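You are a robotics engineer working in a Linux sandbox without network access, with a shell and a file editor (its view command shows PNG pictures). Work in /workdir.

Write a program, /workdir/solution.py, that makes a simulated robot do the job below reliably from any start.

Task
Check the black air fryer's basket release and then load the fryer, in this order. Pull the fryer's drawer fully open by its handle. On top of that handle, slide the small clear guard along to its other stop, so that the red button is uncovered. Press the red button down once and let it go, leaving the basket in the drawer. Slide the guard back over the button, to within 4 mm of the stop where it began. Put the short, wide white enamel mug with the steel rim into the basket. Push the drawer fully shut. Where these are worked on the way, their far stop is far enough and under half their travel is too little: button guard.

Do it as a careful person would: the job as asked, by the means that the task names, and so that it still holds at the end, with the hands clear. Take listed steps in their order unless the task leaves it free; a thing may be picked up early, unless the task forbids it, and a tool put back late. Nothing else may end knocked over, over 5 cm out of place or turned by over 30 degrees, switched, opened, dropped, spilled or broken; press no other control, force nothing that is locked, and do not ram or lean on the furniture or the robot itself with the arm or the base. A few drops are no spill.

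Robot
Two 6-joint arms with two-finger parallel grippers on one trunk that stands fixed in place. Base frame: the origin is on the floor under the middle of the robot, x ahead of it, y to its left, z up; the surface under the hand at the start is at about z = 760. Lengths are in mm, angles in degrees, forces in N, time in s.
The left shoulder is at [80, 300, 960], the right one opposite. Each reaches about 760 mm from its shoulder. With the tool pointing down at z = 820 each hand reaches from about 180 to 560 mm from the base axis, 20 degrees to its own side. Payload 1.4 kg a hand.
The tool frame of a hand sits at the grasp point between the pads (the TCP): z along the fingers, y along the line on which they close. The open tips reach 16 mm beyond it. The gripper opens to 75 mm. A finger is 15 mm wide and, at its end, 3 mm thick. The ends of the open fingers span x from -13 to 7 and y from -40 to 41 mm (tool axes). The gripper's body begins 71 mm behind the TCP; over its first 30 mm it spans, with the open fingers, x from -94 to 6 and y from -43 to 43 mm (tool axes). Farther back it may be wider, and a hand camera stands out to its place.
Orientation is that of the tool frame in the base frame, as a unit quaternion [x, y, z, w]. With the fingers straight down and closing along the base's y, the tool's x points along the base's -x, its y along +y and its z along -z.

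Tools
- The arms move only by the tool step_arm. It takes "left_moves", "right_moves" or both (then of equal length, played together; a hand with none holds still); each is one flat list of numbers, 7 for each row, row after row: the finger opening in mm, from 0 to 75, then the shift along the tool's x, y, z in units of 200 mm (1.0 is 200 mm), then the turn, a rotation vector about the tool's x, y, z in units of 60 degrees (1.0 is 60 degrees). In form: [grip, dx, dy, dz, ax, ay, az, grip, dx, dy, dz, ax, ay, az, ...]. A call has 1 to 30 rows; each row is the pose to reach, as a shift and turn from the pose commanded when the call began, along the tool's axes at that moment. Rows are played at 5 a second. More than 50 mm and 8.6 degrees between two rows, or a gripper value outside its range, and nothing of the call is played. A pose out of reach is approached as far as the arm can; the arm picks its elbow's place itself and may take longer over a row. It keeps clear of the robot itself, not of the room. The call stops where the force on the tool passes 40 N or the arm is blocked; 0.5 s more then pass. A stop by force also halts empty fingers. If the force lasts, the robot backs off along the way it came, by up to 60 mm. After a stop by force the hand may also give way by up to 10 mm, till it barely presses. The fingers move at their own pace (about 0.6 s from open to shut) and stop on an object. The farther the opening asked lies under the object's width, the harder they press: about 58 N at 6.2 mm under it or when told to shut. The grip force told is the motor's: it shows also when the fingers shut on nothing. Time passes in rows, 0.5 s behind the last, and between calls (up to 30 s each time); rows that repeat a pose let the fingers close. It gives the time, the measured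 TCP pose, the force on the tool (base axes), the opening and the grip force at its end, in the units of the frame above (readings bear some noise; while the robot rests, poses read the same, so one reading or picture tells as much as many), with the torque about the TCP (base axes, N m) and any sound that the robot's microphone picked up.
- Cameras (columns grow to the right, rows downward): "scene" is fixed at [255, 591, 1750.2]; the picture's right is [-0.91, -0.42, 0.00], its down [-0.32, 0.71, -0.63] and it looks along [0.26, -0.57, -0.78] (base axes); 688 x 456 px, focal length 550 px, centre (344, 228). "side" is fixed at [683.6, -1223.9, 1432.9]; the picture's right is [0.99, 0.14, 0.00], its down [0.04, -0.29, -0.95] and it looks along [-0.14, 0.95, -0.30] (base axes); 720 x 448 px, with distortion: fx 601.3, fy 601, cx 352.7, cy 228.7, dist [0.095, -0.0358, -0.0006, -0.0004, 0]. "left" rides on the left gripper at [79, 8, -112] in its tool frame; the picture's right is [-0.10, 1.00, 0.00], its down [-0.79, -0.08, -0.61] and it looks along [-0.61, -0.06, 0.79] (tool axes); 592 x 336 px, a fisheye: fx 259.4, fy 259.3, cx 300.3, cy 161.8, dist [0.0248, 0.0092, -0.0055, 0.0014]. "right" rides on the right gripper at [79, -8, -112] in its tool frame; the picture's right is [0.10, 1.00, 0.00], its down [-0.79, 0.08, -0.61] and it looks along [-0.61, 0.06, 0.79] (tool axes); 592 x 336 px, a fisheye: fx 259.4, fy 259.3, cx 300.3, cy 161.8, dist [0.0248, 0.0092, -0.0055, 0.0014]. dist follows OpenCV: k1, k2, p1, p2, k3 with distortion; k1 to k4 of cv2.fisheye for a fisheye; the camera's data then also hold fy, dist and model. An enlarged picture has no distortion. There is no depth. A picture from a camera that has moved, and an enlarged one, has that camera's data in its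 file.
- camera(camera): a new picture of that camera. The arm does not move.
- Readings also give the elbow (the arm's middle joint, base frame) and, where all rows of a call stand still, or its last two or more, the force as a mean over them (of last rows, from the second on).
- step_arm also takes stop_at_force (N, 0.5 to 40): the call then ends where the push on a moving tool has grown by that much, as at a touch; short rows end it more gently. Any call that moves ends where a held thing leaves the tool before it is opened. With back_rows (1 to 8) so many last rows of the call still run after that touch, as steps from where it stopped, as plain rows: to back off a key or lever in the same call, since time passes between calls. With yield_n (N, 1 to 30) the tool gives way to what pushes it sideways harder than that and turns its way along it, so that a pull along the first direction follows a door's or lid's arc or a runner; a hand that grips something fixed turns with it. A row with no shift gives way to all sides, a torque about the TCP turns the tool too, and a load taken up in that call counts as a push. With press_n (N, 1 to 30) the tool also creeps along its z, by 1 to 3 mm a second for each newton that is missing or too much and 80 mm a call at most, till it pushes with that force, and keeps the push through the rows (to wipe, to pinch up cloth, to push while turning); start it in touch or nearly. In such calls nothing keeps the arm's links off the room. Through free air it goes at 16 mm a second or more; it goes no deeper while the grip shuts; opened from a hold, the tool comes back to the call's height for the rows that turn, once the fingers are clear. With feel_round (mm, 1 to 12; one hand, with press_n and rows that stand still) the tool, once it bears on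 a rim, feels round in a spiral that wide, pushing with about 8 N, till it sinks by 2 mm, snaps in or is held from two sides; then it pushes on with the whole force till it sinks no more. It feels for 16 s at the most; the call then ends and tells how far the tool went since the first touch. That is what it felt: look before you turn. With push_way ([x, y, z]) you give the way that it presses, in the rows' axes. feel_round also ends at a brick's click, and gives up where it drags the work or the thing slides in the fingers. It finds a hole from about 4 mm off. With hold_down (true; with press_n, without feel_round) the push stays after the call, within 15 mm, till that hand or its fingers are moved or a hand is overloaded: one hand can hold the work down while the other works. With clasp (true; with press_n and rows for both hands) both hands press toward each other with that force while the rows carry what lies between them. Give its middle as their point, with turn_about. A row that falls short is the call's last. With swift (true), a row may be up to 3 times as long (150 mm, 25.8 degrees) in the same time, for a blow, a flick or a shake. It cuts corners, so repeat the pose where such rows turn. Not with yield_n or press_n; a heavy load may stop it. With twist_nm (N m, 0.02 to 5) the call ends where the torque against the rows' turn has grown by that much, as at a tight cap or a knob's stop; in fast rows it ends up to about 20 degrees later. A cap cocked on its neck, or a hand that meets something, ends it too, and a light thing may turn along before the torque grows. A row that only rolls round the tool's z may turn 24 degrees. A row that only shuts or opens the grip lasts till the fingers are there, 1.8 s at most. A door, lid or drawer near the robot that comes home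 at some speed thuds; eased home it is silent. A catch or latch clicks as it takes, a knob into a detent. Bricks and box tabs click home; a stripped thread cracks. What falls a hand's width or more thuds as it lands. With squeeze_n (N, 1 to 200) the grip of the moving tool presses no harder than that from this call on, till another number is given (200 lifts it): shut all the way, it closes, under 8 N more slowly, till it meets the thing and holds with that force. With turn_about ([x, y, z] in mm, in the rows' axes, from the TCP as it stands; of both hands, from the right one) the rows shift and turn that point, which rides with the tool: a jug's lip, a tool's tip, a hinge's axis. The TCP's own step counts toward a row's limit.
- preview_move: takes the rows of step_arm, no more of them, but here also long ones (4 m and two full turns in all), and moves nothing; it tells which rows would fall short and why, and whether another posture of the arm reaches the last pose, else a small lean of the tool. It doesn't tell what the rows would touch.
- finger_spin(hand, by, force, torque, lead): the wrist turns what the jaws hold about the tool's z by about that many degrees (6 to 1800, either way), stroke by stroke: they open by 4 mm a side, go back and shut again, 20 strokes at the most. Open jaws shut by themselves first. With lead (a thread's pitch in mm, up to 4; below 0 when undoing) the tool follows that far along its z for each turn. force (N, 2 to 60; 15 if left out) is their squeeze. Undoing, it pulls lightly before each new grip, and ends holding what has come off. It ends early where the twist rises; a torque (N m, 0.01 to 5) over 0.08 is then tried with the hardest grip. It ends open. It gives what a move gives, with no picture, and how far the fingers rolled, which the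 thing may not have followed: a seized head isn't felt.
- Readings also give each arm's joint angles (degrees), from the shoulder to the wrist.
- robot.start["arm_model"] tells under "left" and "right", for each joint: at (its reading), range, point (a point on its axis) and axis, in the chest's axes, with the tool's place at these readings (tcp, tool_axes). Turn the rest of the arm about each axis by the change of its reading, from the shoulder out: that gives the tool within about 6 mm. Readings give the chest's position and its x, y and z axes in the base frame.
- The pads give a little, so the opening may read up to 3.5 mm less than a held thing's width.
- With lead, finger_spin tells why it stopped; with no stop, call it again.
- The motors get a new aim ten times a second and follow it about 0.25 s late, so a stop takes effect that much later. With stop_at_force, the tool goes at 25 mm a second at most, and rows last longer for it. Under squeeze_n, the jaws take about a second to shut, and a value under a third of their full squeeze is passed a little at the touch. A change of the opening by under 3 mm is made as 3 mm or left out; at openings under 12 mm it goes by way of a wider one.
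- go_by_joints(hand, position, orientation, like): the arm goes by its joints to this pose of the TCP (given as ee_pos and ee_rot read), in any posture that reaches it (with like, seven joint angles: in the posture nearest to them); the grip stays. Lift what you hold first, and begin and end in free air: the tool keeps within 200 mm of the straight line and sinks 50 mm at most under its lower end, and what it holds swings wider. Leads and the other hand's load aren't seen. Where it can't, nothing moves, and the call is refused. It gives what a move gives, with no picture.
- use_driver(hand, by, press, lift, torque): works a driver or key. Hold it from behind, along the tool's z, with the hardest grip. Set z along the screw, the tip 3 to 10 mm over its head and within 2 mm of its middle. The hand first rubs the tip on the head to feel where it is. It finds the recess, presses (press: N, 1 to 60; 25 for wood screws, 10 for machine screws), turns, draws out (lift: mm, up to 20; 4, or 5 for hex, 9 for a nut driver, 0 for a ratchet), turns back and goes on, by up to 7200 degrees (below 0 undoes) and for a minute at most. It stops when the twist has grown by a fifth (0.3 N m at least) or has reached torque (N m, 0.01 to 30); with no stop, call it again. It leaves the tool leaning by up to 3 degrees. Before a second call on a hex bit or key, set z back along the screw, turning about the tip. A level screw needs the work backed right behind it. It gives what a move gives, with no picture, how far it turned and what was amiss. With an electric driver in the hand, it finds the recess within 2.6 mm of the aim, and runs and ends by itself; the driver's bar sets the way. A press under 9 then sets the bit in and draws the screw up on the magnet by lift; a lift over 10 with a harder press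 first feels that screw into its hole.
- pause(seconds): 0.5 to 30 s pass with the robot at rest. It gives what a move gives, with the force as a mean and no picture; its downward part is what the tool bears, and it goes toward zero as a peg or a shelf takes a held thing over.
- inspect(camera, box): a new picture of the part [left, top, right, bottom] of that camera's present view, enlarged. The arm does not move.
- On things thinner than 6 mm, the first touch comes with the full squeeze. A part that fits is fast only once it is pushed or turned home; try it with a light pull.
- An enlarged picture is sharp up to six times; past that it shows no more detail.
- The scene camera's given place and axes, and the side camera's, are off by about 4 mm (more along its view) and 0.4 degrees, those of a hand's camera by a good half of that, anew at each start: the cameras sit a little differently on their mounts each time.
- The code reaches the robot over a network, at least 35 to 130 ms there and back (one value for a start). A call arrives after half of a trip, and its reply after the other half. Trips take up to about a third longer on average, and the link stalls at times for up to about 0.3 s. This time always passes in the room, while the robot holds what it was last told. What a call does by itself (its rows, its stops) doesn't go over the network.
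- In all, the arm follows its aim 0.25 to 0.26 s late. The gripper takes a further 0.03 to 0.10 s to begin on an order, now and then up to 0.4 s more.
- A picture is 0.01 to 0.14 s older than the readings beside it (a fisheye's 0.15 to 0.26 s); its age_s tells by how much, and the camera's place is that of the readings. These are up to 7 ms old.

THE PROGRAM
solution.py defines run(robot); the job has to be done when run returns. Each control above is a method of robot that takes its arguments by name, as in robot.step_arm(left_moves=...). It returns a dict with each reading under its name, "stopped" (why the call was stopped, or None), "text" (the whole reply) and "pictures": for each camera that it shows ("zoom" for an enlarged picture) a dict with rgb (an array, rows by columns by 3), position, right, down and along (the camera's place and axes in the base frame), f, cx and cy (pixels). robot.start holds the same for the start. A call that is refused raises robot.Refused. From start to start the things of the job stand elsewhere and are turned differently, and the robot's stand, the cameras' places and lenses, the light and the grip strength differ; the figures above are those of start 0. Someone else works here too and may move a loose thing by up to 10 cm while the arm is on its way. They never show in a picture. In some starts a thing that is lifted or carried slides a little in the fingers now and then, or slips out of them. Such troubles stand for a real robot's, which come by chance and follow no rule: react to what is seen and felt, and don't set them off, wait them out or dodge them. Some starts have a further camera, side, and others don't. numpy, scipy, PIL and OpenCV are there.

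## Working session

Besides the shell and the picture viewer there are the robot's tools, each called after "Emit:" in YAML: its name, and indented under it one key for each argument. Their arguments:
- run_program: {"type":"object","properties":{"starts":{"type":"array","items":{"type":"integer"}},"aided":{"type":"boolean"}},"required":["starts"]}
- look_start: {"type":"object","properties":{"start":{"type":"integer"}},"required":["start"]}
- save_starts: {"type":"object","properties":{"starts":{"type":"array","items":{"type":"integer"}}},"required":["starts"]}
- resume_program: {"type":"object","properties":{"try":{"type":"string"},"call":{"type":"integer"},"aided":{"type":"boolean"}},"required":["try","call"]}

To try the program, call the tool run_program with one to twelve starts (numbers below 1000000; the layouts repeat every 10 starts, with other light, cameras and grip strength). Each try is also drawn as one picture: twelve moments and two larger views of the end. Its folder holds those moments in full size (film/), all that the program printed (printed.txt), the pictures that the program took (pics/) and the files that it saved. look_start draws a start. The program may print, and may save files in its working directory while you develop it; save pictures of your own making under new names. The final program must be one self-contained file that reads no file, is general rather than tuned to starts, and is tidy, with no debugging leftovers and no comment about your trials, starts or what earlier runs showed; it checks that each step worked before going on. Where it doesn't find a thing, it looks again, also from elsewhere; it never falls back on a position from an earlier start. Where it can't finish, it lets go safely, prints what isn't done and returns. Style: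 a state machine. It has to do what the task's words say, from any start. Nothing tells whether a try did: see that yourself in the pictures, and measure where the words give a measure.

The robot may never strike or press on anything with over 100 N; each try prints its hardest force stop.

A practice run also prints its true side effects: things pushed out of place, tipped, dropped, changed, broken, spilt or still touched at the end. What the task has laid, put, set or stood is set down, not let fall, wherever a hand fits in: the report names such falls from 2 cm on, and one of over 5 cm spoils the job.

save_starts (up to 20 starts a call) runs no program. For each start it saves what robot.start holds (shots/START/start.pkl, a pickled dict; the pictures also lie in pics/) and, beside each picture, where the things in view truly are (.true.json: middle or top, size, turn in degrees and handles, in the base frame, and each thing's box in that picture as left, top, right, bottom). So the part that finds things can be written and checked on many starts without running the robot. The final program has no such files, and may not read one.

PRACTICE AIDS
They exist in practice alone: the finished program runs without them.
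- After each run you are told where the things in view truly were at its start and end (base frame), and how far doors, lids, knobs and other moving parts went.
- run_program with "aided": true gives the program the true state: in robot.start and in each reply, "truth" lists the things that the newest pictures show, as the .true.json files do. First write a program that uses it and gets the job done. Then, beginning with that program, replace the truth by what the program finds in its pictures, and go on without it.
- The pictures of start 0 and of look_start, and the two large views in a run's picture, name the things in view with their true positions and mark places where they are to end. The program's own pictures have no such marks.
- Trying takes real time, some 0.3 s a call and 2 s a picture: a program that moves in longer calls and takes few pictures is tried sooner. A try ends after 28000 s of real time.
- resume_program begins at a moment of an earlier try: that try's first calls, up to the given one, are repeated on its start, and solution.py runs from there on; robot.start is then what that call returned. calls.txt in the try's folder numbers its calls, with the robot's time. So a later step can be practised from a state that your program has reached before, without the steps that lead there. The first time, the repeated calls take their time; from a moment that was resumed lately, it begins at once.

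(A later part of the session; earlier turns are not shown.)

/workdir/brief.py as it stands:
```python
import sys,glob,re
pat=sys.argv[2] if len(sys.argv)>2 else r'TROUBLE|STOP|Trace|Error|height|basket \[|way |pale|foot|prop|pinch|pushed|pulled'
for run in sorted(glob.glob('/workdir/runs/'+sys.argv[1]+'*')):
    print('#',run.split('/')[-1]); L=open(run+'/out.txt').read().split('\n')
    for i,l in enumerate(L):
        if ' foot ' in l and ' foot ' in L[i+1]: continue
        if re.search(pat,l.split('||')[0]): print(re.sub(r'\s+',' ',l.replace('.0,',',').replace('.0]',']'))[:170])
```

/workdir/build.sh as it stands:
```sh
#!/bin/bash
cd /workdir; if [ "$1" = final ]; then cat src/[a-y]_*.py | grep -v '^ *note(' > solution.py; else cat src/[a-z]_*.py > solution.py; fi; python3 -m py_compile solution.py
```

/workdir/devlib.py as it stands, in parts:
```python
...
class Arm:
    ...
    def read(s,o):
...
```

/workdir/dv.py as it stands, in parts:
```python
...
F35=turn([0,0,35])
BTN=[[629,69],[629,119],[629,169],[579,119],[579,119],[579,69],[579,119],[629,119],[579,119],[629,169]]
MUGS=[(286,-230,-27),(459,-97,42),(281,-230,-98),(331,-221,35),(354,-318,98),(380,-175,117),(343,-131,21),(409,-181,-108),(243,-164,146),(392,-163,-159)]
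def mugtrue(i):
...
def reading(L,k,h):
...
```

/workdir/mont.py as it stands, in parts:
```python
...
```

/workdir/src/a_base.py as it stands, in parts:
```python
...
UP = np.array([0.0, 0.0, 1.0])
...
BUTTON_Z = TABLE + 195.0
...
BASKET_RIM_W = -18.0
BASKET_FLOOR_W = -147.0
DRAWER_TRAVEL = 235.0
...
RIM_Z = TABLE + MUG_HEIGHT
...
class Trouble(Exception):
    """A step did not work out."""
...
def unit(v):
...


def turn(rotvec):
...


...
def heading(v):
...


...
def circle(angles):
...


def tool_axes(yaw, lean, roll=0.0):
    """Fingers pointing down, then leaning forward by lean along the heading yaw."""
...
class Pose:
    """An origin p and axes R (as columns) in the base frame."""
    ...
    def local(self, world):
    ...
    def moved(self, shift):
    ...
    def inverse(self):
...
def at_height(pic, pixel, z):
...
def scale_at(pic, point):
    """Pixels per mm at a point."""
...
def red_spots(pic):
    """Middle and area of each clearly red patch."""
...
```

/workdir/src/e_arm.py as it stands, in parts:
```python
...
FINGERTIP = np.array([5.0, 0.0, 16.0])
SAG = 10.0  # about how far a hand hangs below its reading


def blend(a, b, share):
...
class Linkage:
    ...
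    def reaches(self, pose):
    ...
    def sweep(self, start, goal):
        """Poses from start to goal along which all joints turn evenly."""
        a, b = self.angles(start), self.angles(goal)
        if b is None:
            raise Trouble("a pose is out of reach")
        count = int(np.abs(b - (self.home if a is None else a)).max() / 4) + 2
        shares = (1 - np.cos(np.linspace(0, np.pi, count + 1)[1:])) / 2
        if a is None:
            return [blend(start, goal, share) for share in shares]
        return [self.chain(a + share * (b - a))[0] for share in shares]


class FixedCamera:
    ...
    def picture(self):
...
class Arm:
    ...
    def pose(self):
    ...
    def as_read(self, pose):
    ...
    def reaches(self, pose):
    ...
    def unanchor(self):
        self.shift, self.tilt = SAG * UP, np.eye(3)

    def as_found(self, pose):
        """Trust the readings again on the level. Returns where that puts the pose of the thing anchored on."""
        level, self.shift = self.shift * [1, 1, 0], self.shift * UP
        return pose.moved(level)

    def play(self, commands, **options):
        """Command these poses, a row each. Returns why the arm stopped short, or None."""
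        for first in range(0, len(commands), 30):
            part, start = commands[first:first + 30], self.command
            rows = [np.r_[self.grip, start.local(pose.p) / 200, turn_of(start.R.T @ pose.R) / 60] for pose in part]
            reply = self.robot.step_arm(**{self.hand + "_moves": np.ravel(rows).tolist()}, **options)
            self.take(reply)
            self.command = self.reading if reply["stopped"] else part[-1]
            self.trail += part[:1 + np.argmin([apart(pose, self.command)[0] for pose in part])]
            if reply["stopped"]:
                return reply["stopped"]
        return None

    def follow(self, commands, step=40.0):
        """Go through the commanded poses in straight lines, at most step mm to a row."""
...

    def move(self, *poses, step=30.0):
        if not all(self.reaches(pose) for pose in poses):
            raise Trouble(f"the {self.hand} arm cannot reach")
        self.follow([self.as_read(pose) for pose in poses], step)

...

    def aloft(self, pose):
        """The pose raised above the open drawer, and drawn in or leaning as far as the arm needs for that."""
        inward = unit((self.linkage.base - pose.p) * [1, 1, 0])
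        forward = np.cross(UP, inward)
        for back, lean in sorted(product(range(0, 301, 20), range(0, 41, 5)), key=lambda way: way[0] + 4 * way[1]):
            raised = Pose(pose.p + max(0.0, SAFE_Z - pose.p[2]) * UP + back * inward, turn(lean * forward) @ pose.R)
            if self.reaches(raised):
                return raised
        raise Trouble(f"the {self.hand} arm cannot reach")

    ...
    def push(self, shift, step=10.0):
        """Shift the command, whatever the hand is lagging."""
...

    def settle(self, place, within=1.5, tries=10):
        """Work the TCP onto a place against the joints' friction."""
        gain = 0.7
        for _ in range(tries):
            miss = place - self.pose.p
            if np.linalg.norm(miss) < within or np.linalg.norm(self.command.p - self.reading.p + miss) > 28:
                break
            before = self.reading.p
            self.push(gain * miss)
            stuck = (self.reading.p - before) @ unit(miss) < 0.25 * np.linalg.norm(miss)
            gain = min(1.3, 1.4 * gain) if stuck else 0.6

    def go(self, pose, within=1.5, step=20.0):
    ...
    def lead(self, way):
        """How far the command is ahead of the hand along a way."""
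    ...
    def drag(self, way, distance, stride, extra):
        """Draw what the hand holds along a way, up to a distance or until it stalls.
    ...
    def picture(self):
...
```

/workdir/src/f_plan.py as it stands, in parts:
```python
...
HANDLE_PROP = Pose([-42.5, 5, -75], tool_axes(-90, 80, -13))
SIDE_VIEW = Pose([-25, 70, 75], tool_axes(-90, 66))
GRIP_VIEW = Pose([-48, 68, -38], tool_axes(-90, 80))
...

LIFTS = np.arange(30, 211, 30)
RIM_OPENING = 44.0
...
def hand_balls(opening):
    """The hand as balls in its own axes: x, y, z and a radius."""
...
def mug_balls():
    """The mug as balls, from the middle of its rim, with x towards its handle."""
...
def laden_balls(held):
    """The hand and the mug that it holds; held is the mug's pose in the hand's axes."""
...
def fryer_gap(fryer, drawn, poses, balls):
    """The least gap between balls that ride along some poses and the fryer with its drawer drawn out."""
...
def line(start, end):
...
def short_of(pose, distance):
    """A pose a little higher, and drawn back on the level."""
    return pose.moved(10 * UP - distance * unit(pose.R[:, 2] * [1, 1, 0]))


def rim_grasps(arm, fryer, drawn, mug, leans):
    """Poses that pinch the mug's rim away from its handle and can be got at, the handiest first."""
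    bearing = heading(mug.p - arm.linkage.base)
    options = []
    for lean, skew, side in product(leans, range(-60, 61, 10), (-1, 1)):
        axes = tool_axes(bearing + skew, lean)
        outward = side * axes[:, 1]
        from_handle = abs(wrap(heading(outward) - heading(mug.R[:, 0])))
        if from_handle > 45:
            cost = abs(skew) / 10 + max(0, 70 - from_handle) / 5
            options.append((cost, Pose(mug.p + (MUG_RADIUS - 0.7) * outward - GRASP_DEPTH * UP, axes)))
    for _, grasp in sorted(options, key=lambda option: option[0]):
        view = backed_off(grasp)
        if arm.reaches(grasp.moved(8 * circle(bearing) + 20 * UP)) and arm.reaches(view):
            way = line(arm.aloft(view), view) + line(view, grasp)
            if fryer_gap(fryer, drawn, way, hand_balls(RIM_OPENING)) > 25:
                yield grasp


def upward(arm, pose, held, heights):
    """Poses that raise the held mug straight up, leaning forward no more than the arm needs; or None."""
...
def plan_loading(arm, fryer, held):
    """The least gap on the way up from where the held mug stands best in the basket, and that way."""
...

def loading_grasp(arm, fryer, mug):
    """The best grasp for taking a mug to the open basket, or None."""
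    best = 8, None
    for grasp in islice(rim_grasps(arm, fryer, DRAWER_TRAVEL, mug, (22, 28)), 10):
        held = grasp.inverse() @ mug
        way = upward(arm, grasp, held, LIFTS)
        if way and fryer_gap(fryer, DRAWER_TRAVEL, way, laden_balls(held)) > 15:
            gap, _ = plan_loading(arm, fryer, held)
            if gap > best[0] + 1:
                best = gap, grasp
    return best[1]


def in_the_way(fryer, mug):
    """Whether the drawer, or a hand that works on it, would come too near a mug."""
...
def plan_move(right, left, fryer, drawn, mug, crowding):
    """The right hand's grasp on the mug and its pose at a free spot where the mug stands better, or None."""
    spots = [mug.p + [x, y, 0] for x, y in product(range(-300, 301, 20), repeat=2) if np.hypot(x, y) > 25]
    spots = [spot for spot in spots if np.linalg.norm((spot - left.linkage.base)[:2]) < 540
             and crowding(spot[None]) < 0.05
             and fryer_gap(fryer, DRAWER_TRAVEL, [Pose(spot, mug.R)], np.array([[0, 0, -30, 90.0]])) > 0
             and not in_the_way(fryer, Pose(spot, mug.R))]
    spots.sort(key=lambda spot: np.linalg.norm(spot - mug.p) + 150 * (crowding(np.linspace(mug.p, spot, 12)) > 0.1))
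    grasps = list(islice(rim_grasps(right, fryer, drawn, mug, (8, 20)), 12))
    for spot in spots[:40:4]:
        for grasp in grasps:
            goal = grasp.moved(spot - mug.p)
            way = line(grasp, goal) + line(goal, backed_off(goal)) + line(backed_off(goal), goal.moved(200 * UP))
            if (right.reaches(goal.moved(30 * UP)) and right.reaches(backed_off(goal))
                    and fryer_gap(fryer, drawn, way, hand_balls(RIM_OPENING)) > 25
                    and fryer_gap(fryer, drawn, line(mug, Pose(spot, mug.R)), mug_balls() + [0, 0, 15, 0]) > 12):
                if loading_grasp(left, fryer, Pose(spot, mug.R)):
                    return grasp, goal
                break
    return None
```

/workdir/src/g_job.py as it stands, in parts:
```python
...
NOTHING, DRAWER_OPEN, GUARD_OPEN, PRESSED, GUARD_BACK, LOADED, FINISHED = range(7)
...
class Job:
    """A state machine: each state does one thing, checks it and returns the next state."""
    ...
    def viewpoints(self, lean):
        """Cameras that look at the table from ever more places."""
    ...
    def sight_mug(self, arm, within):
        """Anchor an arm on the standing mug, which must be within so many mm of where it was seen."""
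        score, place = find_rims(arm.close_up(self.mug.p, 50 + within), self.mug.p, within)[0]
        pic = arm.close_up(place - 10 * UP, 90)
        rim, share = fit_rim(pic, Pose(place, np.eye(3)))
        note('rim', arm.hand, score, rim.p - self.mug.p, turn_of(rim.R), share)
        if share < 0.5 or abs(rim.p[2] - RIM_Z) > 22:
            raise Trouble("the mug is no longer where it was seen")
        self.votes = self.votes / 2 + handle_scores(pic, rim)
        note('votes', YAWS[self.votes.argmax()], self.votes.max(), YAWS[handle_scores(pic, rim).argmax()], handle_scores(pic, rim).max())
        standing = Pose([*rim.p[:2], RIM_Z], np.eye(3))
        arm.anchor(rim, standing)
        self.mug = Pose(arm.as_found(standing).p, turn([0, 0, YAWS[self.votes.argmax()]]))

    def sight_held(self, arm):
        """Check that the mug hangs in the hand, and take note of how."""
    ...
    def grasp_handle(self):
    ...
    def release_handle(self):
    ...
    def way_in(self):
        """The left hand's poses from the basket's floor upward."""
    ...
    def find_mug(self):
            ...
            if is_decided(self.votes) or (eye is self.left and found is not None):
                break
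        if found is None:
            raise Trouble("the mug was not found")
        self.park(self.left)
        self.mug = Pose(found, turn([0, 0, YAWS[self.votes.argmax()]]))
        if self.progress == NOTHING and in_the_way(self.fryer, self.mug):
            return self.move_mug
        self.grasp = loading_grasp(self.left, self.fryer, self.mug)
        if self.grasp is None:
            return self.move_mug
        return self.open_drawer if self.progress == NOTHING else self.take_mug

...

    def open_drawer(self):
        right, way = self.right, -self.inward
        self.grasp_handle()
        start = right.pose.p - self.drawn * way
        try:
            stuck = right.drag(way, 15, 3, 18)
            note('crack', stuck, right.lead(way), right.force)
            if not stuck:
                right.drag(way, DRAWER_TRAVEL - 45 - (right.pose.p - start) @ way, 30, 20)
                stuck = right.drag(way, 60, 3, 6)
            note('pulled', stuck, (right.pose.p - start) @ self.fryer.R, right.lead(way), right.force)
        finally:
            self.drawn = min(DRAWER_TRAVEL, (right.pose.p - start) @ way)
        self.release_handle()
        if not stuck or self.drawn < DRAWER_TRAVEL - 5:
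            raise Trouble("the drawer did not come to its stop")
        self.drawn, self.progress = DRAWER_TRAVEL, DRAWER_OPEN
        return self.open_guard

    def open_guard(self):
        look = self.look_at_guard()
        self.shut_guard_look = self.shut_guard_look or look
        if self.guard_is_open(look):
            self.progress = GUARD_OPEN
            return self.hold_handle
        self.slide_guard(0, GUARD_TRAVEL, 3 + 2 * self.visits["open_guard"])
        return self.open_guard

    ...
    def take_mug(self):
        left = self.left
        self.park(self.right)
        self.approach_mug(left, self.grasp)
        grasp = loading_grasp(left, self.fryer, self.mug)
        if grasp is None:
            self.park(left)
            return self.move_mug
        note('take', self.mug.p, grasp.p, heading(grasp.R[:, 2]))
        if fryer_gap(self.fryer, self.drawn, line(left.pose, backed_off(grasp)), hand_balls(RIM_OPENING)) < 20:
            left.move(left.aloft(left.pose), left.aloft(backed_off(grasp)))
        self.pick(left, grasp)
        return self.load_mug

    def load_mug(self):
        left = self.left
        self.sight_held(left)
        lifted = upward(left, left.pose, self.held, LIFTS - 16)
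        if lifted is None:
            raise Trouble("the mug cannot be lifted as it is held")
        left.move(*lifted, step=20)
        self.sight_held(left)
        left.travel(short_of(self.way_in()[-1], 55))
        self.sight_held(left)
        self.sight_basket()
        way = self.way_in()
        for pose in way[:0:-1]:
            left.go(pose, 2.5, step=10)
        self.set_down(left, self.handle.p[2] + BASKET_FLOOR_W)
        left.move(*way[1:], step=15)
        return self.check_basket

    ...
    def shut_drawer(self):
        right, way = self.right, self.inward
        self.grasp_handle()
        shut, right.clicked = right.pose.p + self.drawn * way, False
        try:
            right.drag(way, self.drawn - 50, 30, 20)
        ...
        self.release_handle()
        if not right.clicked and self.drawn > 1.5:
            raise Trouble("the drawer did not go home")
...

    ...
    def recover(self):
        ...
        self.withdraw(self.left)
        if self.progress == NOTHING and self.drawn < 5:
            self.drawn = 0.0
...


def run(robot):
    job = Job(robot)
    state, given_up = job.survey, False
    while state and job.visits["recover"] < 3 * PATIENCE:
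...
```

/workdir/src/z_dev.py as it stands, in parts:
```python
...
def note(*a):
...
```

```bash
cd /workdir && cat > ed.py <<'E'
def sub(f,a,b):
    f='/workdir/src/'+f; s=open(f).read(); assert s.count(a)==1,(f,s.count(a),a); open(f,'w').write(s.replace(a,b))
def between(f,a,b,new):
    f='/workdir/src/'+f; s=open(f).read(); i=s.index(a); j=s.index(b,i) if b else len(s); open(f,'w').write(s[:i]+new+s[j:])
E
python3 - <<'E'
from ed import *
e='e_arm.py'
sub(e,'''        self.shift, self.tilt = SAG * UP, np.eye(3)
''','''        self.shift, self.tilt = SAG * UP, np.eye(3)
        self.droop = 0.0  # how far the reading has lately stayed below the command
''')
between(e,'    def as_found(','    def play(','''    def as_found(self, pose, own_error=0.0):
        """Trust the readings again on the level, but for so many mm. Returns where that puts the thing anchored on."""
        level = self.shift * [1, 1, 0]
        level *= max(0.0, 1 - own_error / (np.linalg.norm(level) + 1e-9))
        self.shift = self.shift - level
        return pose.moved(level)

''')
between(e,'    def move(','    def aloft(','''    def command_for(self, pose):
        """The command that brings the hand to a pose, leaning a little if the arm cannot reach it otherwise."""
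        exact = self.as_read(pose).moved(self.droop * UP)
        across = np.cross(unit((exact.p - self.linkage.base) * [1, 1, 0]), UP)
        for lean in (0, 3, -3, 6, -6, 9, -9):
            command = Pose(exact.p, turn(lean * across) @ exact.R)
            if self.linkage.reaches(command):
                return command
        raise Trouble(f"the {self.hand} arm cannot reach")

    def move(self, *poses, step=30.0):
        self.follow([self.command_for(pose) for pose in poses], step)

    def travel(self, pose):
        self.follow(self.linkage.sweep(self.command, self.command_for(pose)))

''')
sub(e,'''        if b is None:
            raise Trouble("a pose is out of reach")
''','')
between(e,'    def settle(','    def go(','''    def settle(self, place, within):
        """Work the TCP onto a place against the joints' friction."""
        gain = 0.7
        for _ in range(10):
            miss = place - self.pose.p
            if np.linalg.norm(miss) < within:
                self.droop = max(0.0, (self.droop + self.lead(UP)) / 2)
                break
            before, room = self.reading.p, MOST_LEAD - self.lead(unit(miss))
            if room < 1:
                break
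            self.push(unit(miss) * min(gain * np.linalg.norm(miss), room))
            stuck = (self.reading.p - before) @ unit(miss) < 0.25 * np.linalg.norm(miss)
            gain = min(1.3, 1.4 * gain) if stuck else 0.6

''')
sub(e,'''SAG = 10.0  # about how far a hand hangs below its reading
''','''SAG = 10.0  # about how far a hand hangs below its reading
MOST_LEAD = 27.0  # how far a command may get ahead of a hand that does not follow
''')

f='f_plan.py'
sub(f,'SIDE_VIEW = Pose([-25, 70, 75], tool_axes(-90, 66))','SIDE_VIEW = Pose([-30, 80, 62], tool_axes(-90, 56))')
sub(f,'LIFTS = np.arange(30, 211, 30)','LIFTS = np.arange(40, 251, 30)  # heights above the table on the way up over the handle')
sub(f,'return pose.moved(10 * UP - distance','return pose.moved(25 * UP - distance')
sub(f,'''def rim_grasps(arm, fryer, drawn, mug, leans):
    """Poses that pinch the mug's rim away from its handle and can be got at, the handiest first."""''','''def rim_grasps(arm, fryer, drawn, mug, leans, spare):
    """Poses that pinch the mug's rim away from its handle with so many mm to spare, the handiest first."""''')
sub(f,'grasp.moved(8 * circle(bearing) + 20 * UP)','grasp.moved(spare * circle(bearing) + 20 * UP)')
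sub(f,'''            if fryer_gap(fryer, drawn, way, hand_balls(RIM_OPENING)) > 25:
                yield''','''            if fryer_gap(fryer, drawn, way, hand_balls(RIM_OPENING)) > 17 + spare:
                yield''')
sub(f,'def loading_grasp(arm, fryer, mug):','def loading_grasp(arm, fryer, mug, spare):')
sub(f,'mug, (22, 28)), 10)','mug, (22, 28), spare), 10)')
sub(f,'laden_balls(held)) > 15:','laden_balls(held)) > 12 + spare:')
sub(f,'mug, (8, 20)), 12)','mug, (8, 20), 8), 12)')
sub(f,'loading_grasp(left, fryer, Pose(spot, mug.R)):','loading_grasp(left, fryer, Pose(spot, mug.R), spare):')
sub(f,'for spot in spots[:40:4]:','for spare, spot in product((25, 12), spots[:48:3]):')
sub(f,'if np.hypot(x, y) > 25]','if np.hypot(x, y) > 35]')

c='c_find.py'
open('src/'+c,'a').write('''

def find_drawer(pic, fryer):
    """How far the drawer is out, from a red patch on the button's track, or None."""
    for pixel, area in red_spots(pic):
        place = at_height(pic, pixel, BUTTON_Z - 1.5)
        u, v, _ = fryer.local(place)
        if -DRAWER_TRAVEL - 35 < u < 35 and abs(v) < 35 and 25 < area / scale_at(pic, place) ** 2 < 800:
            return np.clip(-u, 0, DRAWER_TRAVEL)
    return None
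''')

g='g_job.py'
sub(g,'arm.as_found(standing).p','arm.as_found(standing, 20).p')
sub(g,'self.grasp = loading_grasp(self.left, self.fryer, self.mug)','self.grasp = loading_grasp(self.left, self.fryer, self.mug, 8)')
sub(g,'grasp = loading_grasp(left, self.fryer, self.mug)','grasp = loading_grasp(left, self.fryer, self.mug, 0)')
sub(g,'''        self.sight_held(left)
        lifted = upward(left, left.pose, self.held, LIFTS - 16)
''','''        self.sight_held(left)
        lifted = upward(left, left.pose, self.held, LIFTS + RIM_Z - (left.pose @ self.held).p[2])
''')
sub(g,'''        self.sight_held(left)
        left.travel(short_of(self.way_in()[-1], 55))
''','''        left.settle(lifted[-1].p, 10)
        left.as_found(self.mug)
        self.sight_held(left)
        view = short_of(self.way_in()[-1], 55)
        note('carry', fryer_gap(self.fryer, self.drawn, line(left.pose, view), laden_balls(self.held)), left.droop)
        if fryer_gap(self.fryer, self.drawn, line(left.pose, view), laden_balls(self.held)) < 15:
            raise Trouble("the mug is not clear of the drawer")
        left.travel(view)
''')
between(g,'    def open_drawer(','    def open_guard(','''    def open_drawer(self):
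        right, way, attempt = self.right, -self.inward, self.visits["open_drawer"]
        self.grasp_handle()
        start = right.pose.p - self.drawn * way
        try:
            stuck = right.drag(way, 15, 3, 16)
            note('crack', stuck, right.lead(way), right.force)
            if not stuck and right.lead(way) < 14 + 2 * attempt:  # a harder pull is dragging the whole fryer
                right.drag(way, DRAWER_TRAVEL - 45 - (right.pose.p - start) @ way, 30, 20)
                stuck = right.drag(way, 60, 3, 4 + 2 * attempt)
            note('pulled', stuck, (right.pose.p - start) @ self.fryer.R, right.lead(way), right.force)
        finally:
            self.drawn = min(DRAWER_TRAVEL, (right.pose.p - start) @ way)
        self.release_handle()
        if not stuck or self.drawn < DRAWER_TRAVEL - 5 * attempt:
            raise Trouble("the drawer did not come to its stop")
        self.drawn, self.progress = DRAWER_TRAVEL, max(self.progress, DRAWER_OPEN)
        return self.next_step()

''')
sub(g,'if not right.clicked and self.drawn > 1.5:','if not right.clicked and self.drawn > 6:')
between(g,'''        if self.progress == NOTHING and self.drawn < 5:''','''

def run(''','''        if self.fryer is not None and self.progress < FINISHED:
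            sights = (find_drawer(eye.picture(), self.fryer) for eye in self.viewpoints(lean=35))
            drawn = next((drawn for drawn in sights if drawn is not None), self.drawn)
            note('drawer', drawn, self.drawn)
            if abs(drawn - self.drawn) > 20:
                self.drawn = drawn
        return self.next_step()

    def next_step(self):
        if self.progress == NOTHING and self.drawn < 20:
            self.drawn = 0.0
            return self.survey
        if self.progress < LOADED and self.drawn < DRAWER_TRAVEL:
            return self.open_drawer
        return [self.open_drawer, self.open_guard, self.hold_handle, self.hold_handle,
                self.check_basket, self.shut_drawer, None][self.progress]
''')
E
./build.sh; grep -h ' crack ' runs/01[567]*/out.txt | awk '{printf "%s ",$4}'; echo; cat t_plan.py; python3 brief.py 017_start118 'move |take |TROUB|rim |foot|basket \[|way'; python3 brief.py 017_start1[12][92] 'move |TROUB|foot|basket \[|way'
```

```text
8.51 10.55 9.62 8.40 9.26 9.88 9.41 11.29 10.61 9.50 9.11 9.51 
from dv import *
class R: pass
r=R(); r.start=pickle.load(open('shots/0/start.pkl','rb')); J=Job(r)
for i in range(10):
    F=Pose(np.r_[BTN[i],955],F35); mug=Pose(np.r_[mugtrue(i),RIM_Z],turn([0,0,MUGS[i][2]]))
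    t=time.time(); gr=loading_grasp(J.left,F,mug); t1=time.time()-t
    s=f'{i} inway {in_the_way(F,mug)} grasp {gr and round(heading(gr.R[:,2]))} gap {gr and round(plan_loading(J.left,F,gr.inverse()@mug)[0],1)} {t1:.1f}s'
    if gr is None or in_the_way(F,mug):
        for drawn in (0,235):
            t=time.time(); pl=plan_move(J.right,J.left,F,drawn,mug,lambda p:float(p[:,0].min()<245))
            s+=f' | move {pl and (mug.p+pl[1].p-pl[0].p)[:2]} {time.time()-t:.1f}s'
    print(s,mug.p[:2])
# 017_start118
273 rim left 0.38 [-6.3 -2.7 10.1] [-4.5 -3.7 -0.1] 0.90
273 take [ 237.8 -186.6 836.5] [ 203.8 -206.3 824.5] -59.93
278 rim left 0.57 [ 1.5 -2.7 -1.1] [ 1. -0.2 -0. ] 0.65
286 way 16.18 [487.4 83.7 873.8] -58.85 [175. 8. -70.5]
289 basket [ -4.5 -18. -19. ] [ 0.9 -1.3 0. ] 0.39
289 way 11.54 [493.3 78.8 871.5] -48.00 [175. 16. -70.5]
317 foot 0.13 1.39 [0.4 0.6 0.6] || 235.0 0.0 -0.0 [385, -15, 950] [[514, 97, 854], 5]
# 017_start119
256 way 11.92 [595.8 146.4 880. ] -43.39 [154.5 2.6 -70.6]
259 basket [ 4.6 13.2 -5. ] [ 0.1 -0.7 0. ] 0.45
259 way 14.06 [597.7 145.3 879.8] -48.68 [155. 4. -70.5]
278 foot 0.09 -3.95 [11.2 -1.4 1.1] || 234.9 0.0 -0.0 [437, 33, 950] [[550, 128, 854], 3]
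# 017_start122
225 way 19.67 [567.1 158. 873.4] -37.14 [135. 12. -70.5]
228 basket [ 1.3 0.7 -11.6] [ 1.7 -4.3 -0. ] 0.50
228 way 20.77 [578.5 156.5 875.1] -61.02 [143. 20. -70.5]
247 foot -1.03 -13.03 [ 9.3 -1.9 -0.5] || 235.0 0.0 -0.0 [437, 34, 950] [[535, 121, 857], 4]
```

```bash
cd /workdir && sed -i 's/BASKET_FLOOR_W = -147.0/BASKET_FLOOR_W = -150.0/' src/a_base.py && cat > t_plan.py <<'E'
from dv import *
class R: pass
r=R(); r.start=pickle.load(open('shots/0/start.pkl','rb')); J=Job(r)
rng=np.random.default_rng(int(sys.argv[2]) if len(sys.argv)>2 else 0)
for i in list(range(10))*(1 if sys.argv[1]=='plain' else 2):
    F=Pose(np.r_[BTN[i],955],F35); mug=Pose(np.r_[mugtrue(i),RIM_Z],turn([0,0,MUGS[i][2]])); drawn=0
    if sys.argv[1]!='plain':
        drawn=235
        if i==1: mug=Pose([320,-160,RIM_Z],mug.R)
        while 1:
            m=Pose(mug.p+rng.uniform(50,100)*circle(rng.uniform(0,360)),turn([0,0,rng.uniform(0,360)]))
            if fryer_gap(F,235,[m],mug_balls())>3 and m.p[0]>190: mug=m; break
    t=time.time(); gr=loading_grasp(J.left,F,mug,8); t1=time.time()-t
    s=f'{i} {mug.p[:2].round()} {heading(mug.R[:,0]):.0f} inway {in_the_way(F,mug)} grasp {gr and round(heading(gr.R[:,2]))} gap {gr and round(plan_loading(J.left,F,gr.inverse()@mug)[0],1)} {t1:.1f}s'
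    if gr is None or (in_the_way(F,mug) and not drawn):
        t=time.time(); pl=plan_move(J.right,J.left,F,drawn,mug,lambda p:float(p[:,0].min()<min(245,mug.p[0]-1)))
        s+=f' | move {pl and (mug.p+pl[1].p-pl[0].p)[:2].round()} {time.time()-t:.1f}s'
    print(s,flush=True)
E
(python3 t_plan.py plain > v/p1.txt 2>&1 &  timeout 570 python3 t_plan.py moved > v/p2.txt 2>&1; wait); cat v/p1.txt v/p2.txt
```

```text
0 [ 273. -223.] -27 inway False grasp -48 gap 15.6 3.2s
1 [ 448. -107.] 42 inway True grasp None gap None 0.3s | move [ 328. -167.] 2.9s
2 [ 283. -216.] -98 inway False grasp -77 gap 18.3 2.5s
3 [ 319. -229.] 35 inway False grasp -84 gap 10.5 0.6s
4 [ 356. -332.] 98 inway False grasp None gap None 0.1s | move [ 276. -192.] 2.5s
5 [ 387. -188.] 117 inway False grasp None gap None 0.2s | move [ 287. -188.] 2.4s
6 [ 329. -136.] 21 inway False grasp -38 gap 13.4 2.4s
7 [ 413. -167.] -108 inway False grasp None gap None 0.2s | move [ 353. -147.] 1.4s
8 [ 255. -172.] 146 inway False grasp -58 gap 13.4 2.5s
9 [ 406. -158.] -159 inway False grasp -43 gap 10.5 1.7s
0 [ 263. -142.] 15 inway False grasp -45 gap 11.1 2.8s
1 [ 340. -207.] -31 inway False grasp -51 gap 16.2 2.6s
2 [ 273. -295.] -164 inway False grasp None gap None 0.1s | move [ 273. -195.] 2.9s
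3 [ 358. -318.] 1 inway False grasp None gap None 0.1s | move [ 298. -178.] 2.2s
4 [ 447. -313.] -97 inway False grasp None gap None 0.1s | move [ 307. -173.] 1.8s
5 [ 425. -232.] -165 inway False grasp None gap None 0.1s | move [ 265. -172.] 0.7s
6 [ 272. -106.] 10 inway False grasp -42 gap 13.6 2.3s
7 [ 387. -217.] -127 inway False grasp None gap None 0.1s | move [ 287. -177.] 3.5s
8 [ 195. -118.] -1 inway False grasp -62 gap 13.4 2.3s
9 [ 367. -249.] -126 inway False grasp None gap None 0.1s | move [ 327. -169.] 2.8s
0 [ 208. -169.] 49 inway False grasp -72 gap 10.3 2.9s
1 [ 235. -174.] 112 inway False grasp -80 gap 12.4 2.8s
2 [ 340. -263.] -24 inway False grasp None gap None 0.1s | move [ 300. -183.] 2.7s
3 [ 258. -259.] 116 inway False grasp -100 gap 15.8 0.6s
4 [ 314. -264.] 141 inway False grasp None gap None 0.1s | move [ 294. -184.] 1.7s
5 [ 413. -235.] -77 inway False grasp None gap None 0.1s | move None 0.3s
6 [ 374. -180.] 21 inway False grasp -57 gap 10.5 0.7s
7 [ 453. -113.] 162 inway False grasp None gap None 0.2s | move [ 353. -133.] 1.9s
8 [266. -83.] 19 inway False grasp None gap None 0.1s | move [ 266. -143.] 2.7s
9 [428. -91.] 33 inway False grasp -27 gap 13.3 1.8s
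```

```bash
cd /workdir && python3 - <<'E'
from ed import *
sub('f_plan.py','product((25, 12), spots[:48:3])','product((25, 12), spots[:150:3])')
E
./build.sh
```

```text
(no output)
```

Emit:
run_program:
  starts: [113,131,2044,3155,4266]
  aided: true

```text
start 113: the program ran to its end; ended at 310 s after 262 calls; force stops 0; side effects: none; picture: runs/018_start113/film.png
truly, at the start (base frame, mm): air fryer drawer middle [646.0, 165.0, 864.0], slid to 0.0 (shut 0.0, open 235.0); button guard middle [578.0, 118.0, 956.0], slid to 0.0 (shut 0.0, open 22.0); basket release button middle [579.0, 119.0, 950.0], slid to -0.0 (shut 0.0, open 5.0); enamel mug middle [331.0, -221.0, 799.0], turned 35.0 degrees; butcher paper sheet middle [540.0, -366.0, 760.0], its own corners [[522.0, -217.0, 760.0], [420.0, -456.0, 761.0], [559.0, -515.0, 761.0], [660.0, -276.0, 760.0]], 100% lying open; tape dispenser middle [584.0, 438.0, 801.0], turned 43.0 degrees; tape drum middle [597.0, 450.0, 825.0], turned to -0.0 degrees (shut 0.0, open 360.0); narrow heat tape roll middle [595.0, 453.0, 824.0], turned 43.0 degrees; tumbler lid middle [542.0, -62.0, 768.0], turned -70.0 degrees; seam tape middle [675.0, -185.0, 806.0], turned -55.0 degrees; air fryer timer dial middle [633.0, 156.0, 1045.0], turned to 0.0 degrees (shut 0.0, open 300.0); steel tumbler middle [689.0, -131.0, 802.0], turned -63.0 degrees; air fryer middle [713.0, 212.0, 912.0], turned -145.0 degrees; tumbler transfer paper middle [695.0, -133.0, 806.0], its own corners [[634.0, -183.0, 838.0], [650.0, -201.0, 806.0], [781.0, -128.0, 812.0], [763.0, -106.0, 839.0]], 30% lying open; green silicone wrap hook bar middle [725.0, -266.0, 764.0], turned 95.0 degrees; air fryer temperature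 dial middle [677.0, 185.0, 1066.0], turned to 0.0 degrees (shut 0.0, open 240.0)
truly, at the end (base frame, mm): air fryer drawer middle [646.0, 165.0, 864.0], slid to 0.0 (shut 0.0, open 235.0); button guard middle [578.0, 117.0, 956.0], slid to 0.0 (shut 0.0, open 22.0); basket release button middle [579.0, 118.0, 950.0], slid to -0.0 (shut 0.0, open 5.0); enamel mug middle [727.0, 226.0, 847.0], turned 42.0 degrees; air fryer basket top [710.0, 210.0, 807.0], turned -145.0 degrees; air fryer timer dial middle [633.0, 156.0, 1045.0], turned to 0.0 degrees (shut 0.0, open 300.0); tape drum middle [597.0, 450.0, 825.0], turned to -0.0 degrees (shut 0.0, open 360.0); narrow heat tape roll middle [595.0, 453.0, 824.0], turned 43.0 degrees; basket catch middle [620.0, 147.0, 941.0], slid to -0.0 (shut 0.0, open 12.0); tape dispenser middle [584.0, 438.0, 801.0], turned 43.0 degrees; air fryer temperature dial middle [677.0, 185.0, 1066.0], turned to 0.0 degrees (shut 0.0, open 240.0); oven glove middle [292.0, 621.0, 774.0], turned -86.0 degrees; butcher paper sheet middle [540.0, -366.0, 760.0], its own corners [[522.0, -217.0, 760.0], [420.0, -456.0, 761.0], [559.0, -515.0, 761.0], [660.0, -276.0, 760.0]], 100% lying open; air fryer middle [712.0, 212.0, 912.0], turned -145.0 degrees; trivet middle [580.0, -620.0, 769.0], turned -85.0 degrees; fryer basket middle [710.0, 210.0, 866.0], turned -145.0 degrees
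truly, parts that move: air fryer drawer slides from 0 (shut) to 235 (open) mm: 0 at the start, 0 to 235 on the way, 0 at the end; button guard slides from 0 (shut) to 22 (open) mm: 0 at the start, 0 to 22 on the way, 0 at the end; basket release button slides from 0 (shut) to 5 (open) mm: -0 at the start, -0 to 5 on the way, -0 at the end; tape drum turns from 0 (shut) to 360 (open) degrees: -0 at the start, -0 to -0 on the way, -0 at the end; air fryer timer dial turns from 0 (shut) to 300 (open) degrees: 0 at the start, 0 to 0 on the way, 0 at the end; air fryer temperature dial turns from 0 (shut) to 240 (open) degrees: 0 at the start, 0 to 0 on the way, 0 at the end; green silicone wrap hasp turns from 0 (shut) to -80 (open) degrees: 128 at the start, 128 to 128 on the way, 128 at the end; basket catch slides from 0 (shut) to 12 (open) mm: -0 at the start, -0 to 12.5 on the way, -0 at the end

start 131: the program ran to its end; ended at 358 s after 299 calls; force stops 0; side effects: none; picture: runs/018_start131/film.png
truly, at the start (base frame, mm): air fryer drawer middle [696.0, 165.0, 864.0], slid to 0.0 (shut 0.0, open 235.0); button guard middle [628.0, 118.0, 956.0], slid to 0.0 (shut 0.0, open 22.0); basket release button middle [629.0, 119.0, 950.0], slid to -0.0 (shut 0.0, open 5.0); enamel mug middle [459.0, -97.0, 799.0], turned 42.0 degrees; butcher paper sheet middle [590.0, -366.0, 760.0], its own corners [[572.0, -217.0, 760.0], [470.0, -456.0, 761.0], [609.0, -515.0, 761.0], [710.0, -276.0, 760.0]], 100% lying open; tape dispenser middle [634.0, 438.0, 801.0], turned 43.0 degrees; narrow heat tape roll middle [645.0, 453.0, 824.0], turned 43.0 degrees; tape drum middle [647.0, 450.0, 825.0], turned to -0.0 degrees (shut 0.0, open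 360.0); tumbler lid middle [592.0, -62.0, 768.0], turned -70.0 degrees; oven glove middle [342.0, 621.0, 774.0], turned -86.0 degrees; seam tape middle [725.0, -185.0, 806.0], turned -55.0 degrees; air fryer timer dial middle [683.0, 156.0, 1045.0], turned to 0.0 degrees (shut 0.0, open 300.0); steel tumbler middle [739.0, -131.0, 802.0], turned -63.0 degrees; fryer basket middle [760.0, 210.0, 866.0], turned -145.0 degrees; air fryer middle [763.0, 212.0, 912.0], turned -145.0 degrees; tumbler transfer paper middle [745.0, -133.0, 806.0], its own corners [[684.0, -183.0, 838.0], [700.0, -201.0, 806.0], [831.0, -128.0, 812.0], [813.0, -106.0, 839.0]], 30% lying open
truly, at the end (base frame, mm): air fryer drawer middle [696.0, 165.0, 864.0], slid to -0.0 (shut 0.0, open 235.0); button guard middle [628.0, 117.0, 956.0], slid to 0.0 (shut 0.0, open 22.0); basket release button middle [629.0, 118.0, 950.0], slid to -0.0 (shut 0.0, open 5.0); enamel mug middle [778.0, 225.0, 847.0], turned 31.0 degrees; air fryer basket top [760.0, 210.0, 807.0], turned -145.0 degrees; oven glove middle [342.0, 621.0, 774.0], turned -86.0 degrees; narrow heat tape roll middle [645.0, 453.0, 824.0], turned 43.0 degrees; tape drum middle [647.0, 450.0, 825.0], turned to -0.0 degrees (shut 0.0, open 360.0); air fryer timer dial middle [683.0, 156.0, 1045.0], turned to 0.0 degrees (shut 0.0, open 300.0); basket catch middle [669.0, 147.0, 941.0], slid to -0.0 (shut 0.0, open 12.0); tape dispenser middle [634.0, 438.0, 801.0], turned 43.0 degrees; air fryer temperature dial middle [727.0, 185.0, 1066.0], turned to 0.0 degrees (shut 0.0, open 240.0)
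truly, parts that move: air fryer drawer slides from 0 (shut) to 235 (open) mm: 0 at the start, 0 to 235 on the way, -0 at the end; button guard slides from 0 (shut) to 22 (open) mm: 0 at the start, 0 to 22 on the way, 0 at the end; basket release button slides from 0 (shut) to 5 (open) mm: -0 at the start, -0 to 5 on the way, -0 at the end; tape drum turns from 0 (shut) to 360 (open) degrees: -0 at the start, -0 to -0 on the way, -0 at the end; air fryer timer dial turns from 0 (shut) to 300 (open) degrees: 0 at the start, 0 to 0 on the way, 0 at the end; air fryer temperature dial turns from 0 (shut) to 240 (open) degrees: 0 at the start, 0 to 0 on the way, 0 at the end; green silicone wrap hasp turns from 0 (shut) to -80 (open) degrees: 128 at the start, 128 to 128 on the way, 128 at the end; basket catch slides from 0 (shut) to 12 (open) mm: -0 at the start, -0 to 12.5 on the way, -0 at the end

start 2044: the program ran to its end; ended at 351 s after 311 calls; force stops 0; side effects: none; picture: runs/018_start2044/film.png
truly, at the start (base frame, mm): air fryer drawer middle [646.0, 165.0, 864.0], slid to 0.0 (shut 0.0, open 235.0); button guard middle [578.0, 118.0, 956.0], slid to 0.0 (shut 0.0, open 22.0); basket release button middle [579.0, 119.0, 950.0], slid to -0.0 (shut 0.0, open 5.0); enamel mug middle [354.0, -318.0, 799.0], turned 98.0 degrees; butcher paper sheet middle [540.0, -366.0, 760.0], its own corners [[522.0, -217.0, 760.0], [420.0, -456.0, 761.0], [559.0, -515.0, 761.0], [660.0, -276.0, 760.0]], 100% lying open; tape dispenser middle [584.0, 438.0, 801.0], turned 43.0 degrees; tape drum middle [597.0, 450.0, 825.0], turned to -0.0 degrees (shut 0.0, open 360.0); narrow heat tape roll middle [595.0, 453.0, 824.0], turned 43.0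 degrees; tumbler lid middle [542.0, -62.0, 768.0], turned -70.0 degrees; seam tape middle [675.0, -185.0, 806.0], turned -55.0 degrees; air fryer timer dial middle [633.0, 156.0, 1045.0], turned to 0.0 degrees (shut 0.0, open 300.0); fryer basket middle [710.0, 210.0, 866.0], turned -145.0 degrees; steel tumbler middle [689.0, -131.0, 802.0], turned -63.0 degrees; air fryer middle [713.0, 212.0, 912.0], turned -145.0 degrees; tumbler transfer paper middle [695.0, -133.0, 806.0], its own corners [[634.0, -183.0, 838.0], [650.0, -201.0, 806.0], [781.0, -128.0, 812.0], [763.0, -106.0, 839.0]], 30% lying open; green silicone wrap hook bar middle [725.0, -266.0, 764.0], turned 95.0 degrees
truly, at the end (base frame, mm): air fryer drawer middle [646.0, 165.0, 864.0], slid to 0.0 (shut 0.0, open 235.0); button guard middle [578.0, 117.0, 956.0], slid to 0.0 (shut 0.0, open 22.0); basket release button middle [579.0, 118.0, 950.0], slid to -0.0 (shut 0.0, open 5.0); enamel mug middle [696.0, 227.0, 847.0], turned 117.0 degrees; air fryer basket top [710.0, 210.0, 807.0], turned -145.0 degrees; air fryer timer dial middle [633.0, 156.0, 1045.0], turned to 0.0 degrees (shut 0.0, open 300.0); tape drum middle [597.0, 450.0, 825.0], turned to -0.0 degrees (shut 0.0, open 360.0); narrow heat tape roll middle [595.0, 453.0, 824.0], turned 43.0 degrees; basket catch middle [620.0, 147.0, 941.0], slid to -0.0 (shut 0.0, open 12.0); tape dispenser middle [584.0, 438.0, 801.0], turned 43.0 degrees; air fryer temperature dial middle [677.0, 185.0, 1066.0], turned to 0.0 degrees (shut 0.0, open 240.0); oven glove middle [292.0, 621.0, 774.0], turned -86.0 degrees; butcher paper sheet middle [540.0, -366.0, 760.0], its own corners [[522.0, -217.0, 760.0], [420.0, -456.0, 761.0], [559.0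, -515.0, 761.0], [660.0, -276.0, 760.0]], 100% lying open; air fryer middle [712.0, 212.0, 912.0], turned -145.0 degrees; trivet middle [580.0, -620.0, 769.0], turned -85.0 degrees; fryer basket middle [710.0, 210.0, 866.0], turned -145.0 degrees
truly, parts that move: air fryer drawer slides from 0 (shut) to 235 (open) mm: 0 at the start, 0 to 235 on the way, 0 at the end; button guard slides from 0 (shut) to 22 (open) mm: 0 at the start, 0 to 22 on the way, 0 at the end; basket release button slides from 0 (shut) to 5 (open) mm: -0 at the start, -0 to 5 on the way, -0 at the end; tape drum turns from 0 (shut) to 360 (open) degrees: -0 at the start, -0 to -0 on the way, -0 at the end; air fryer timer dial turns from 0 (shut) to 300 (open) degrees: 0 at the start, 0 to 0 on the way, 0 at the end; air fryer temperature dial turns from 0 (shut) to 240 (open) degrees: 0 at the start, 0 to 0 on the way, 0 at the end; green silicone wrap hasp turns from 0 (shut) to -80 (open) degrees: 128 at the start, 128 to 128 on the way, 128 at the end; basket catch slides from 0 (shut) to 12 (open) mm: -0 at the start, -0 to 12.5 on the way, -0 at the end

start 3155: the program ran to its end; ended at 676 s after 494 calls; force stops 0; side effects: none; picture: runs/018_start3155/film.png
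truly, at the start (base frame, mm): air fryer drawer middle [646.0, 115.0, 864.0], slid to 0.0 (shut 0.0, open 235.0); button guard middle [578.0, 68.0, 956.0], slid to 0.0 (shut 0.0, open 22.0); basket release button middle [579.0, 69.0, 950.0], slid to -0.0 (shut 0.0, open 5.0); enamel mug middle [380.0, -175.0, 799.0], turned 117.0 degrees; butcher paper sheet middle [540.0, -416.0, 760.0], its own corners [[522.0, -267.0, 760.0], [420.0, -506.0, 761.0], [559.0, -565.0, 761.0], [660.0, -326.0, 760.0]], 100% lying open; tape dispenser middle [584.0, 388.0, 801.0], turned 43.0 degrees; narrow heat tape roll middle [595.0, 403.0, 824.0], turned 43.0 degrees; tape drum middle [597.0, 400.0, 825.0], turned to -0.0 degrees (shut 0.0, open 360.0); tumbler lid middle [542.0, -112.0, 768.0], turned -70.0 degrees; seam tape middle [675.0, -235.0, 806.0], turned -55.0 degrees; steel tumbler middle [689.0, -181.0, 802.0], turned -63.0 degrees; oven glove middle [292.0, 571.0, 774.0], turned -86.0 degrees; tumbler transfer paper middle [695.0, -183.0, 806.0], its own corners [[634.0, -233.0, 838.0], [650.0, -251.0, 806.0], [781.0, -178.0, 812.0], [763.0, -156.0, 839.0]], 30% lying open; air fryer timer dial middle [633.0, 106.0, 1045.0], turned to 0.0 degrees (shut 0.0, open 300.0); fryer basket middle [710.0, 160.0, 866.0], turned -145.0 degrees; green silicone wrap hook bar middle [725.0, -316.0, 764.0], turned 95.0 degrees
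truly, at the end (base frame, mm): air fryer drawer middle [455.0, -19.0, 864.0], slid to 233.9 (shut 0.0, open 235.0); button guard middle [387.0, -67.0, 956.0], slid to 0.0 (shut 0.0, open 22.0); basket release button middle [388.0, -66.0, 950.0], slid to -0.0 (shut 0.0, open 5.0); enamel mug middle [199.0, -145.0, 799.0], turned 112.0 degrees; air fryer basket top [519.0, 26.0, 807.0], turned -145.0 degrees; tape drum middle [597.0, 400.0, 825.0], turned to -0.0 degrees (shut 0.0, open 360.0); narrow heat tape roll middle [595.0, 403.0, 824.0], turned 43.0 degrees; oven glove middle [292.0, 571.0, 774.0], turned -86.0 degrees; tape dispenser middle [584.0, 388.0, 801.0], turned 43.0 degrees; air fryer timer dial middle [633.0, 106.0, 1045.0], turned to 0.0 degrees (shut 0.0, open 300.0); air fryer temperature dial middle [677.0, 135.0, 1066.0], turned to 0.0 degrees (shut 0.0, open 240.0); butcher paper sheet middle [540.0, -416.0, 760.0], its own corners [[522.0, -267.0, 760.0], [420.0, -506.0, 761.0], [559.0, -565.0, 761.0], [660.0, -326.0, 760.0]], 100% lying open; basket catch middle [428.0, -38.0, 941.0], slid to -0.0 (shut 0.0, open 12.0); fryer basket middle [519.0, 26.0, 866.0], turned -145.0 degrees; air fryer middle [713.0, 162.0, 912.0], turned -145.0 degrees
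truly, parts that move: air fryer drawer slides from 0 (shut) to 235 (open) mm: 0 at the start, 0 to 235 on the way, 233.9 at the end; button guard slides from 0 (shut) to 22 (open) mm: 0 at the start, 0 to 22 on the way, 0 at the end; basket release button slides from 0 (shut) to 5 (open) mm: -0 at the start, -0 to 5 on the way, -0 at the end; tape drum turns from 0 (shut) to 360 (open) degrees: -0 at the start, -0 to -0 on the way, -0 at the end; air fryer timer dial turns from 0 (shut) to 300 (open) degrees: 0 at the start, 0 to 0 on the way, 0 at the end; air fryer temperature dial turns from 0 (shut) to 240 (open) degrees: 0 at the start, 0 to 0 on the way, 0 at the end; green silicone wrap hasp turns from 0 (shut) to -80 (open) degrees: 128 at the start, 128 to 128 on the way, 128 at the end; basket catch slides from 0 (shut) to 12 (open) mm: -0 at the start, -0 to 12.5 on the way, -0 at the end
take_mug: the fingers missed the mug's rim
load_mug: the mug is not clear of the drawer
take_mug: the fingers missed the mug's rim
take_mug: the fingers missed the mug's rim
take_mug: the mug is no longer where it was seen
Not done: put the mug into the basket; push the drawer shut

start 4266: the program ran to its end; ended at 355 s after 310 calls; force stops 0; side effects: none; picture: runs/018_start4266/film.png
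truly, at the start (base frame, mm): air fryer drawer middle [646.0, 165.0, 864.0], slid to 0.0 (shut 0.0, open 235.0); button guard middle [578.0, 118.0, 956.0], slid to 0.0 (shut 0.0, open 22.0); basket release button middle [579.0, 119.0, 950.0], slid to -0.0 (shut 0.0, open 5.0); enamel mug middle [343.0, -131.0, 799.0], turned 21.0 degrees; butcher paper sheet middle [540.0, -366.0, 760.0], its own corners [[522.0, -217.0, 760.0], [420.0, -456.0, 761.0], [559.0, -515.0, 761.0], [660.0, -276.0, 760.0]], 100% lying open; tape dispenser middle [584.0, 438.0, 801.0], turned 43.0 degrees; tape drum middle [597.0, 450.0, 825.0], turned to -0.0 degrees (shut 0.0, open 360.0); narrow heat tape roll middle [595.0, 453.0, 824.0], turned 43.0 degrees; tumbler lid middle [542.0, -62.0, 768.0], turned -70.0 degrees; seam tape middle [675.0, -185.0, 806.0], turned -55.0 degrees; air fryer timer dial middle [633.0, 156.0, 1045.0], turned to 0.0 degrees (shut 0.0, open 300.0); fryer basket middle [710.0, 210.0, 866.0], turned -145.0 degrees; steel tumbler middle [689.0, -131.0, 802.0], turned -63.0 degrees; air fryer middle [713.0, 212.0, 912.0], turned -145.0 degrees; air fryer temperature dial middle [677.0, 185.0, 1066.0], turned to 0.0 degrees (shut 0.0, open 240.0); green silicone wrap hook bar middle [725.0, -266.0, 764.0], turned 95.0 degrees
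truly, at the end (base frame, mm): air fryer drawer middle [646.0, 165.0, 864.0], slid to 0.0 (shut 0.0, open 235.0); button guard middle [578.0, 118.0, 956.0], slid to 0.0 (shut 0.0, open 22.0); basket release button middle [579.0, 119.0, 950.0], slid to -0.0 (shut 0.0, open 5.0); enamel mug middle [726.0, 232.0, 847.0], turned 13.0 degrees; air fryer basket top [710.0, 210.0, 807.0], turned -145.0 degrees; air fryer timer dial middle [633.0, 156.0, 1045.0], turned to 0.0 degrees (shut 0.0, open 300.0); tape drum middle [597.0, 450.0, 825.0], turned to -0.0 degrees (shut 0.0, open 360.0); narrow heat tape roll middle [595.0, 453.0, 824.0], turned 43.0 degrees; basket catch middle [619.0, 147.0, 941.0], slid to -0.0 (shut 0.0, open 12.0); tape dispenser middle [584.0, 438.0, 801.0], turned 43.0 degrees; air fryer temperature dial middle [677.0, 185.0, 1066.0], turned to 0.0 degrees (shut 0.0, open 240.0); oven glove middle [292.0, 621.0, 774.0], turned -86.0 degrees; butcher paper sheet middle [540.0, -366.0, 760.0], its own corners [[522.0, -217.0, 760.0], [420.0, -456.0, 761.0], [559.0, -515.0, 761.0], [660.0, -276.0, 760.0]], 100% lying open; air fryer middle [712.0, 212.0, 912.0], turned -145.0 degrees; trivet middle [580.0, -620.0, 769.0], turned -85.0 degrees; fryer basket middle [710.0, 210.0, 866.0], turned -145.0 degrees
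truly, parts that move: air fryer drawer slides from 0 (shut) to 235 (open) mm: 0 at the start, 0 to 235 on the way, 0 at the end; button guard slides from 0 (shut) to 22 (open) mm: 0 at the start, 0 to 22 on the way, 0 at the end; basket release button slides from 0 (shut) to 5 (open) mm: -0 at the start, -0 to 5 on the way, -0 at the end; tape drum turns from 0 (shut) to 360 (open) degrees: -0 at the start, -0 to -0 on the way, -0 at the end; air fryer timer dial turns from 0 (shut) to 300 (open) degrees: 0 at the start, 0 to 0 on the way, 0 at the end; air fryer temperature dial turns from 0 (shut) to 240 (open) degrees: 0 at the start, 0 to 0 on the way, 0 at the end; green silicone wrap hasp turns from 0 (shut) to -80 (open) degrees: 128 at the start, 128 to 128 on the way, 128 at the end; basket catch slides from 0 (shut) to 12 (open) mm: -0 at the start, -0 to 12.5 on the way, -0 at the end
```

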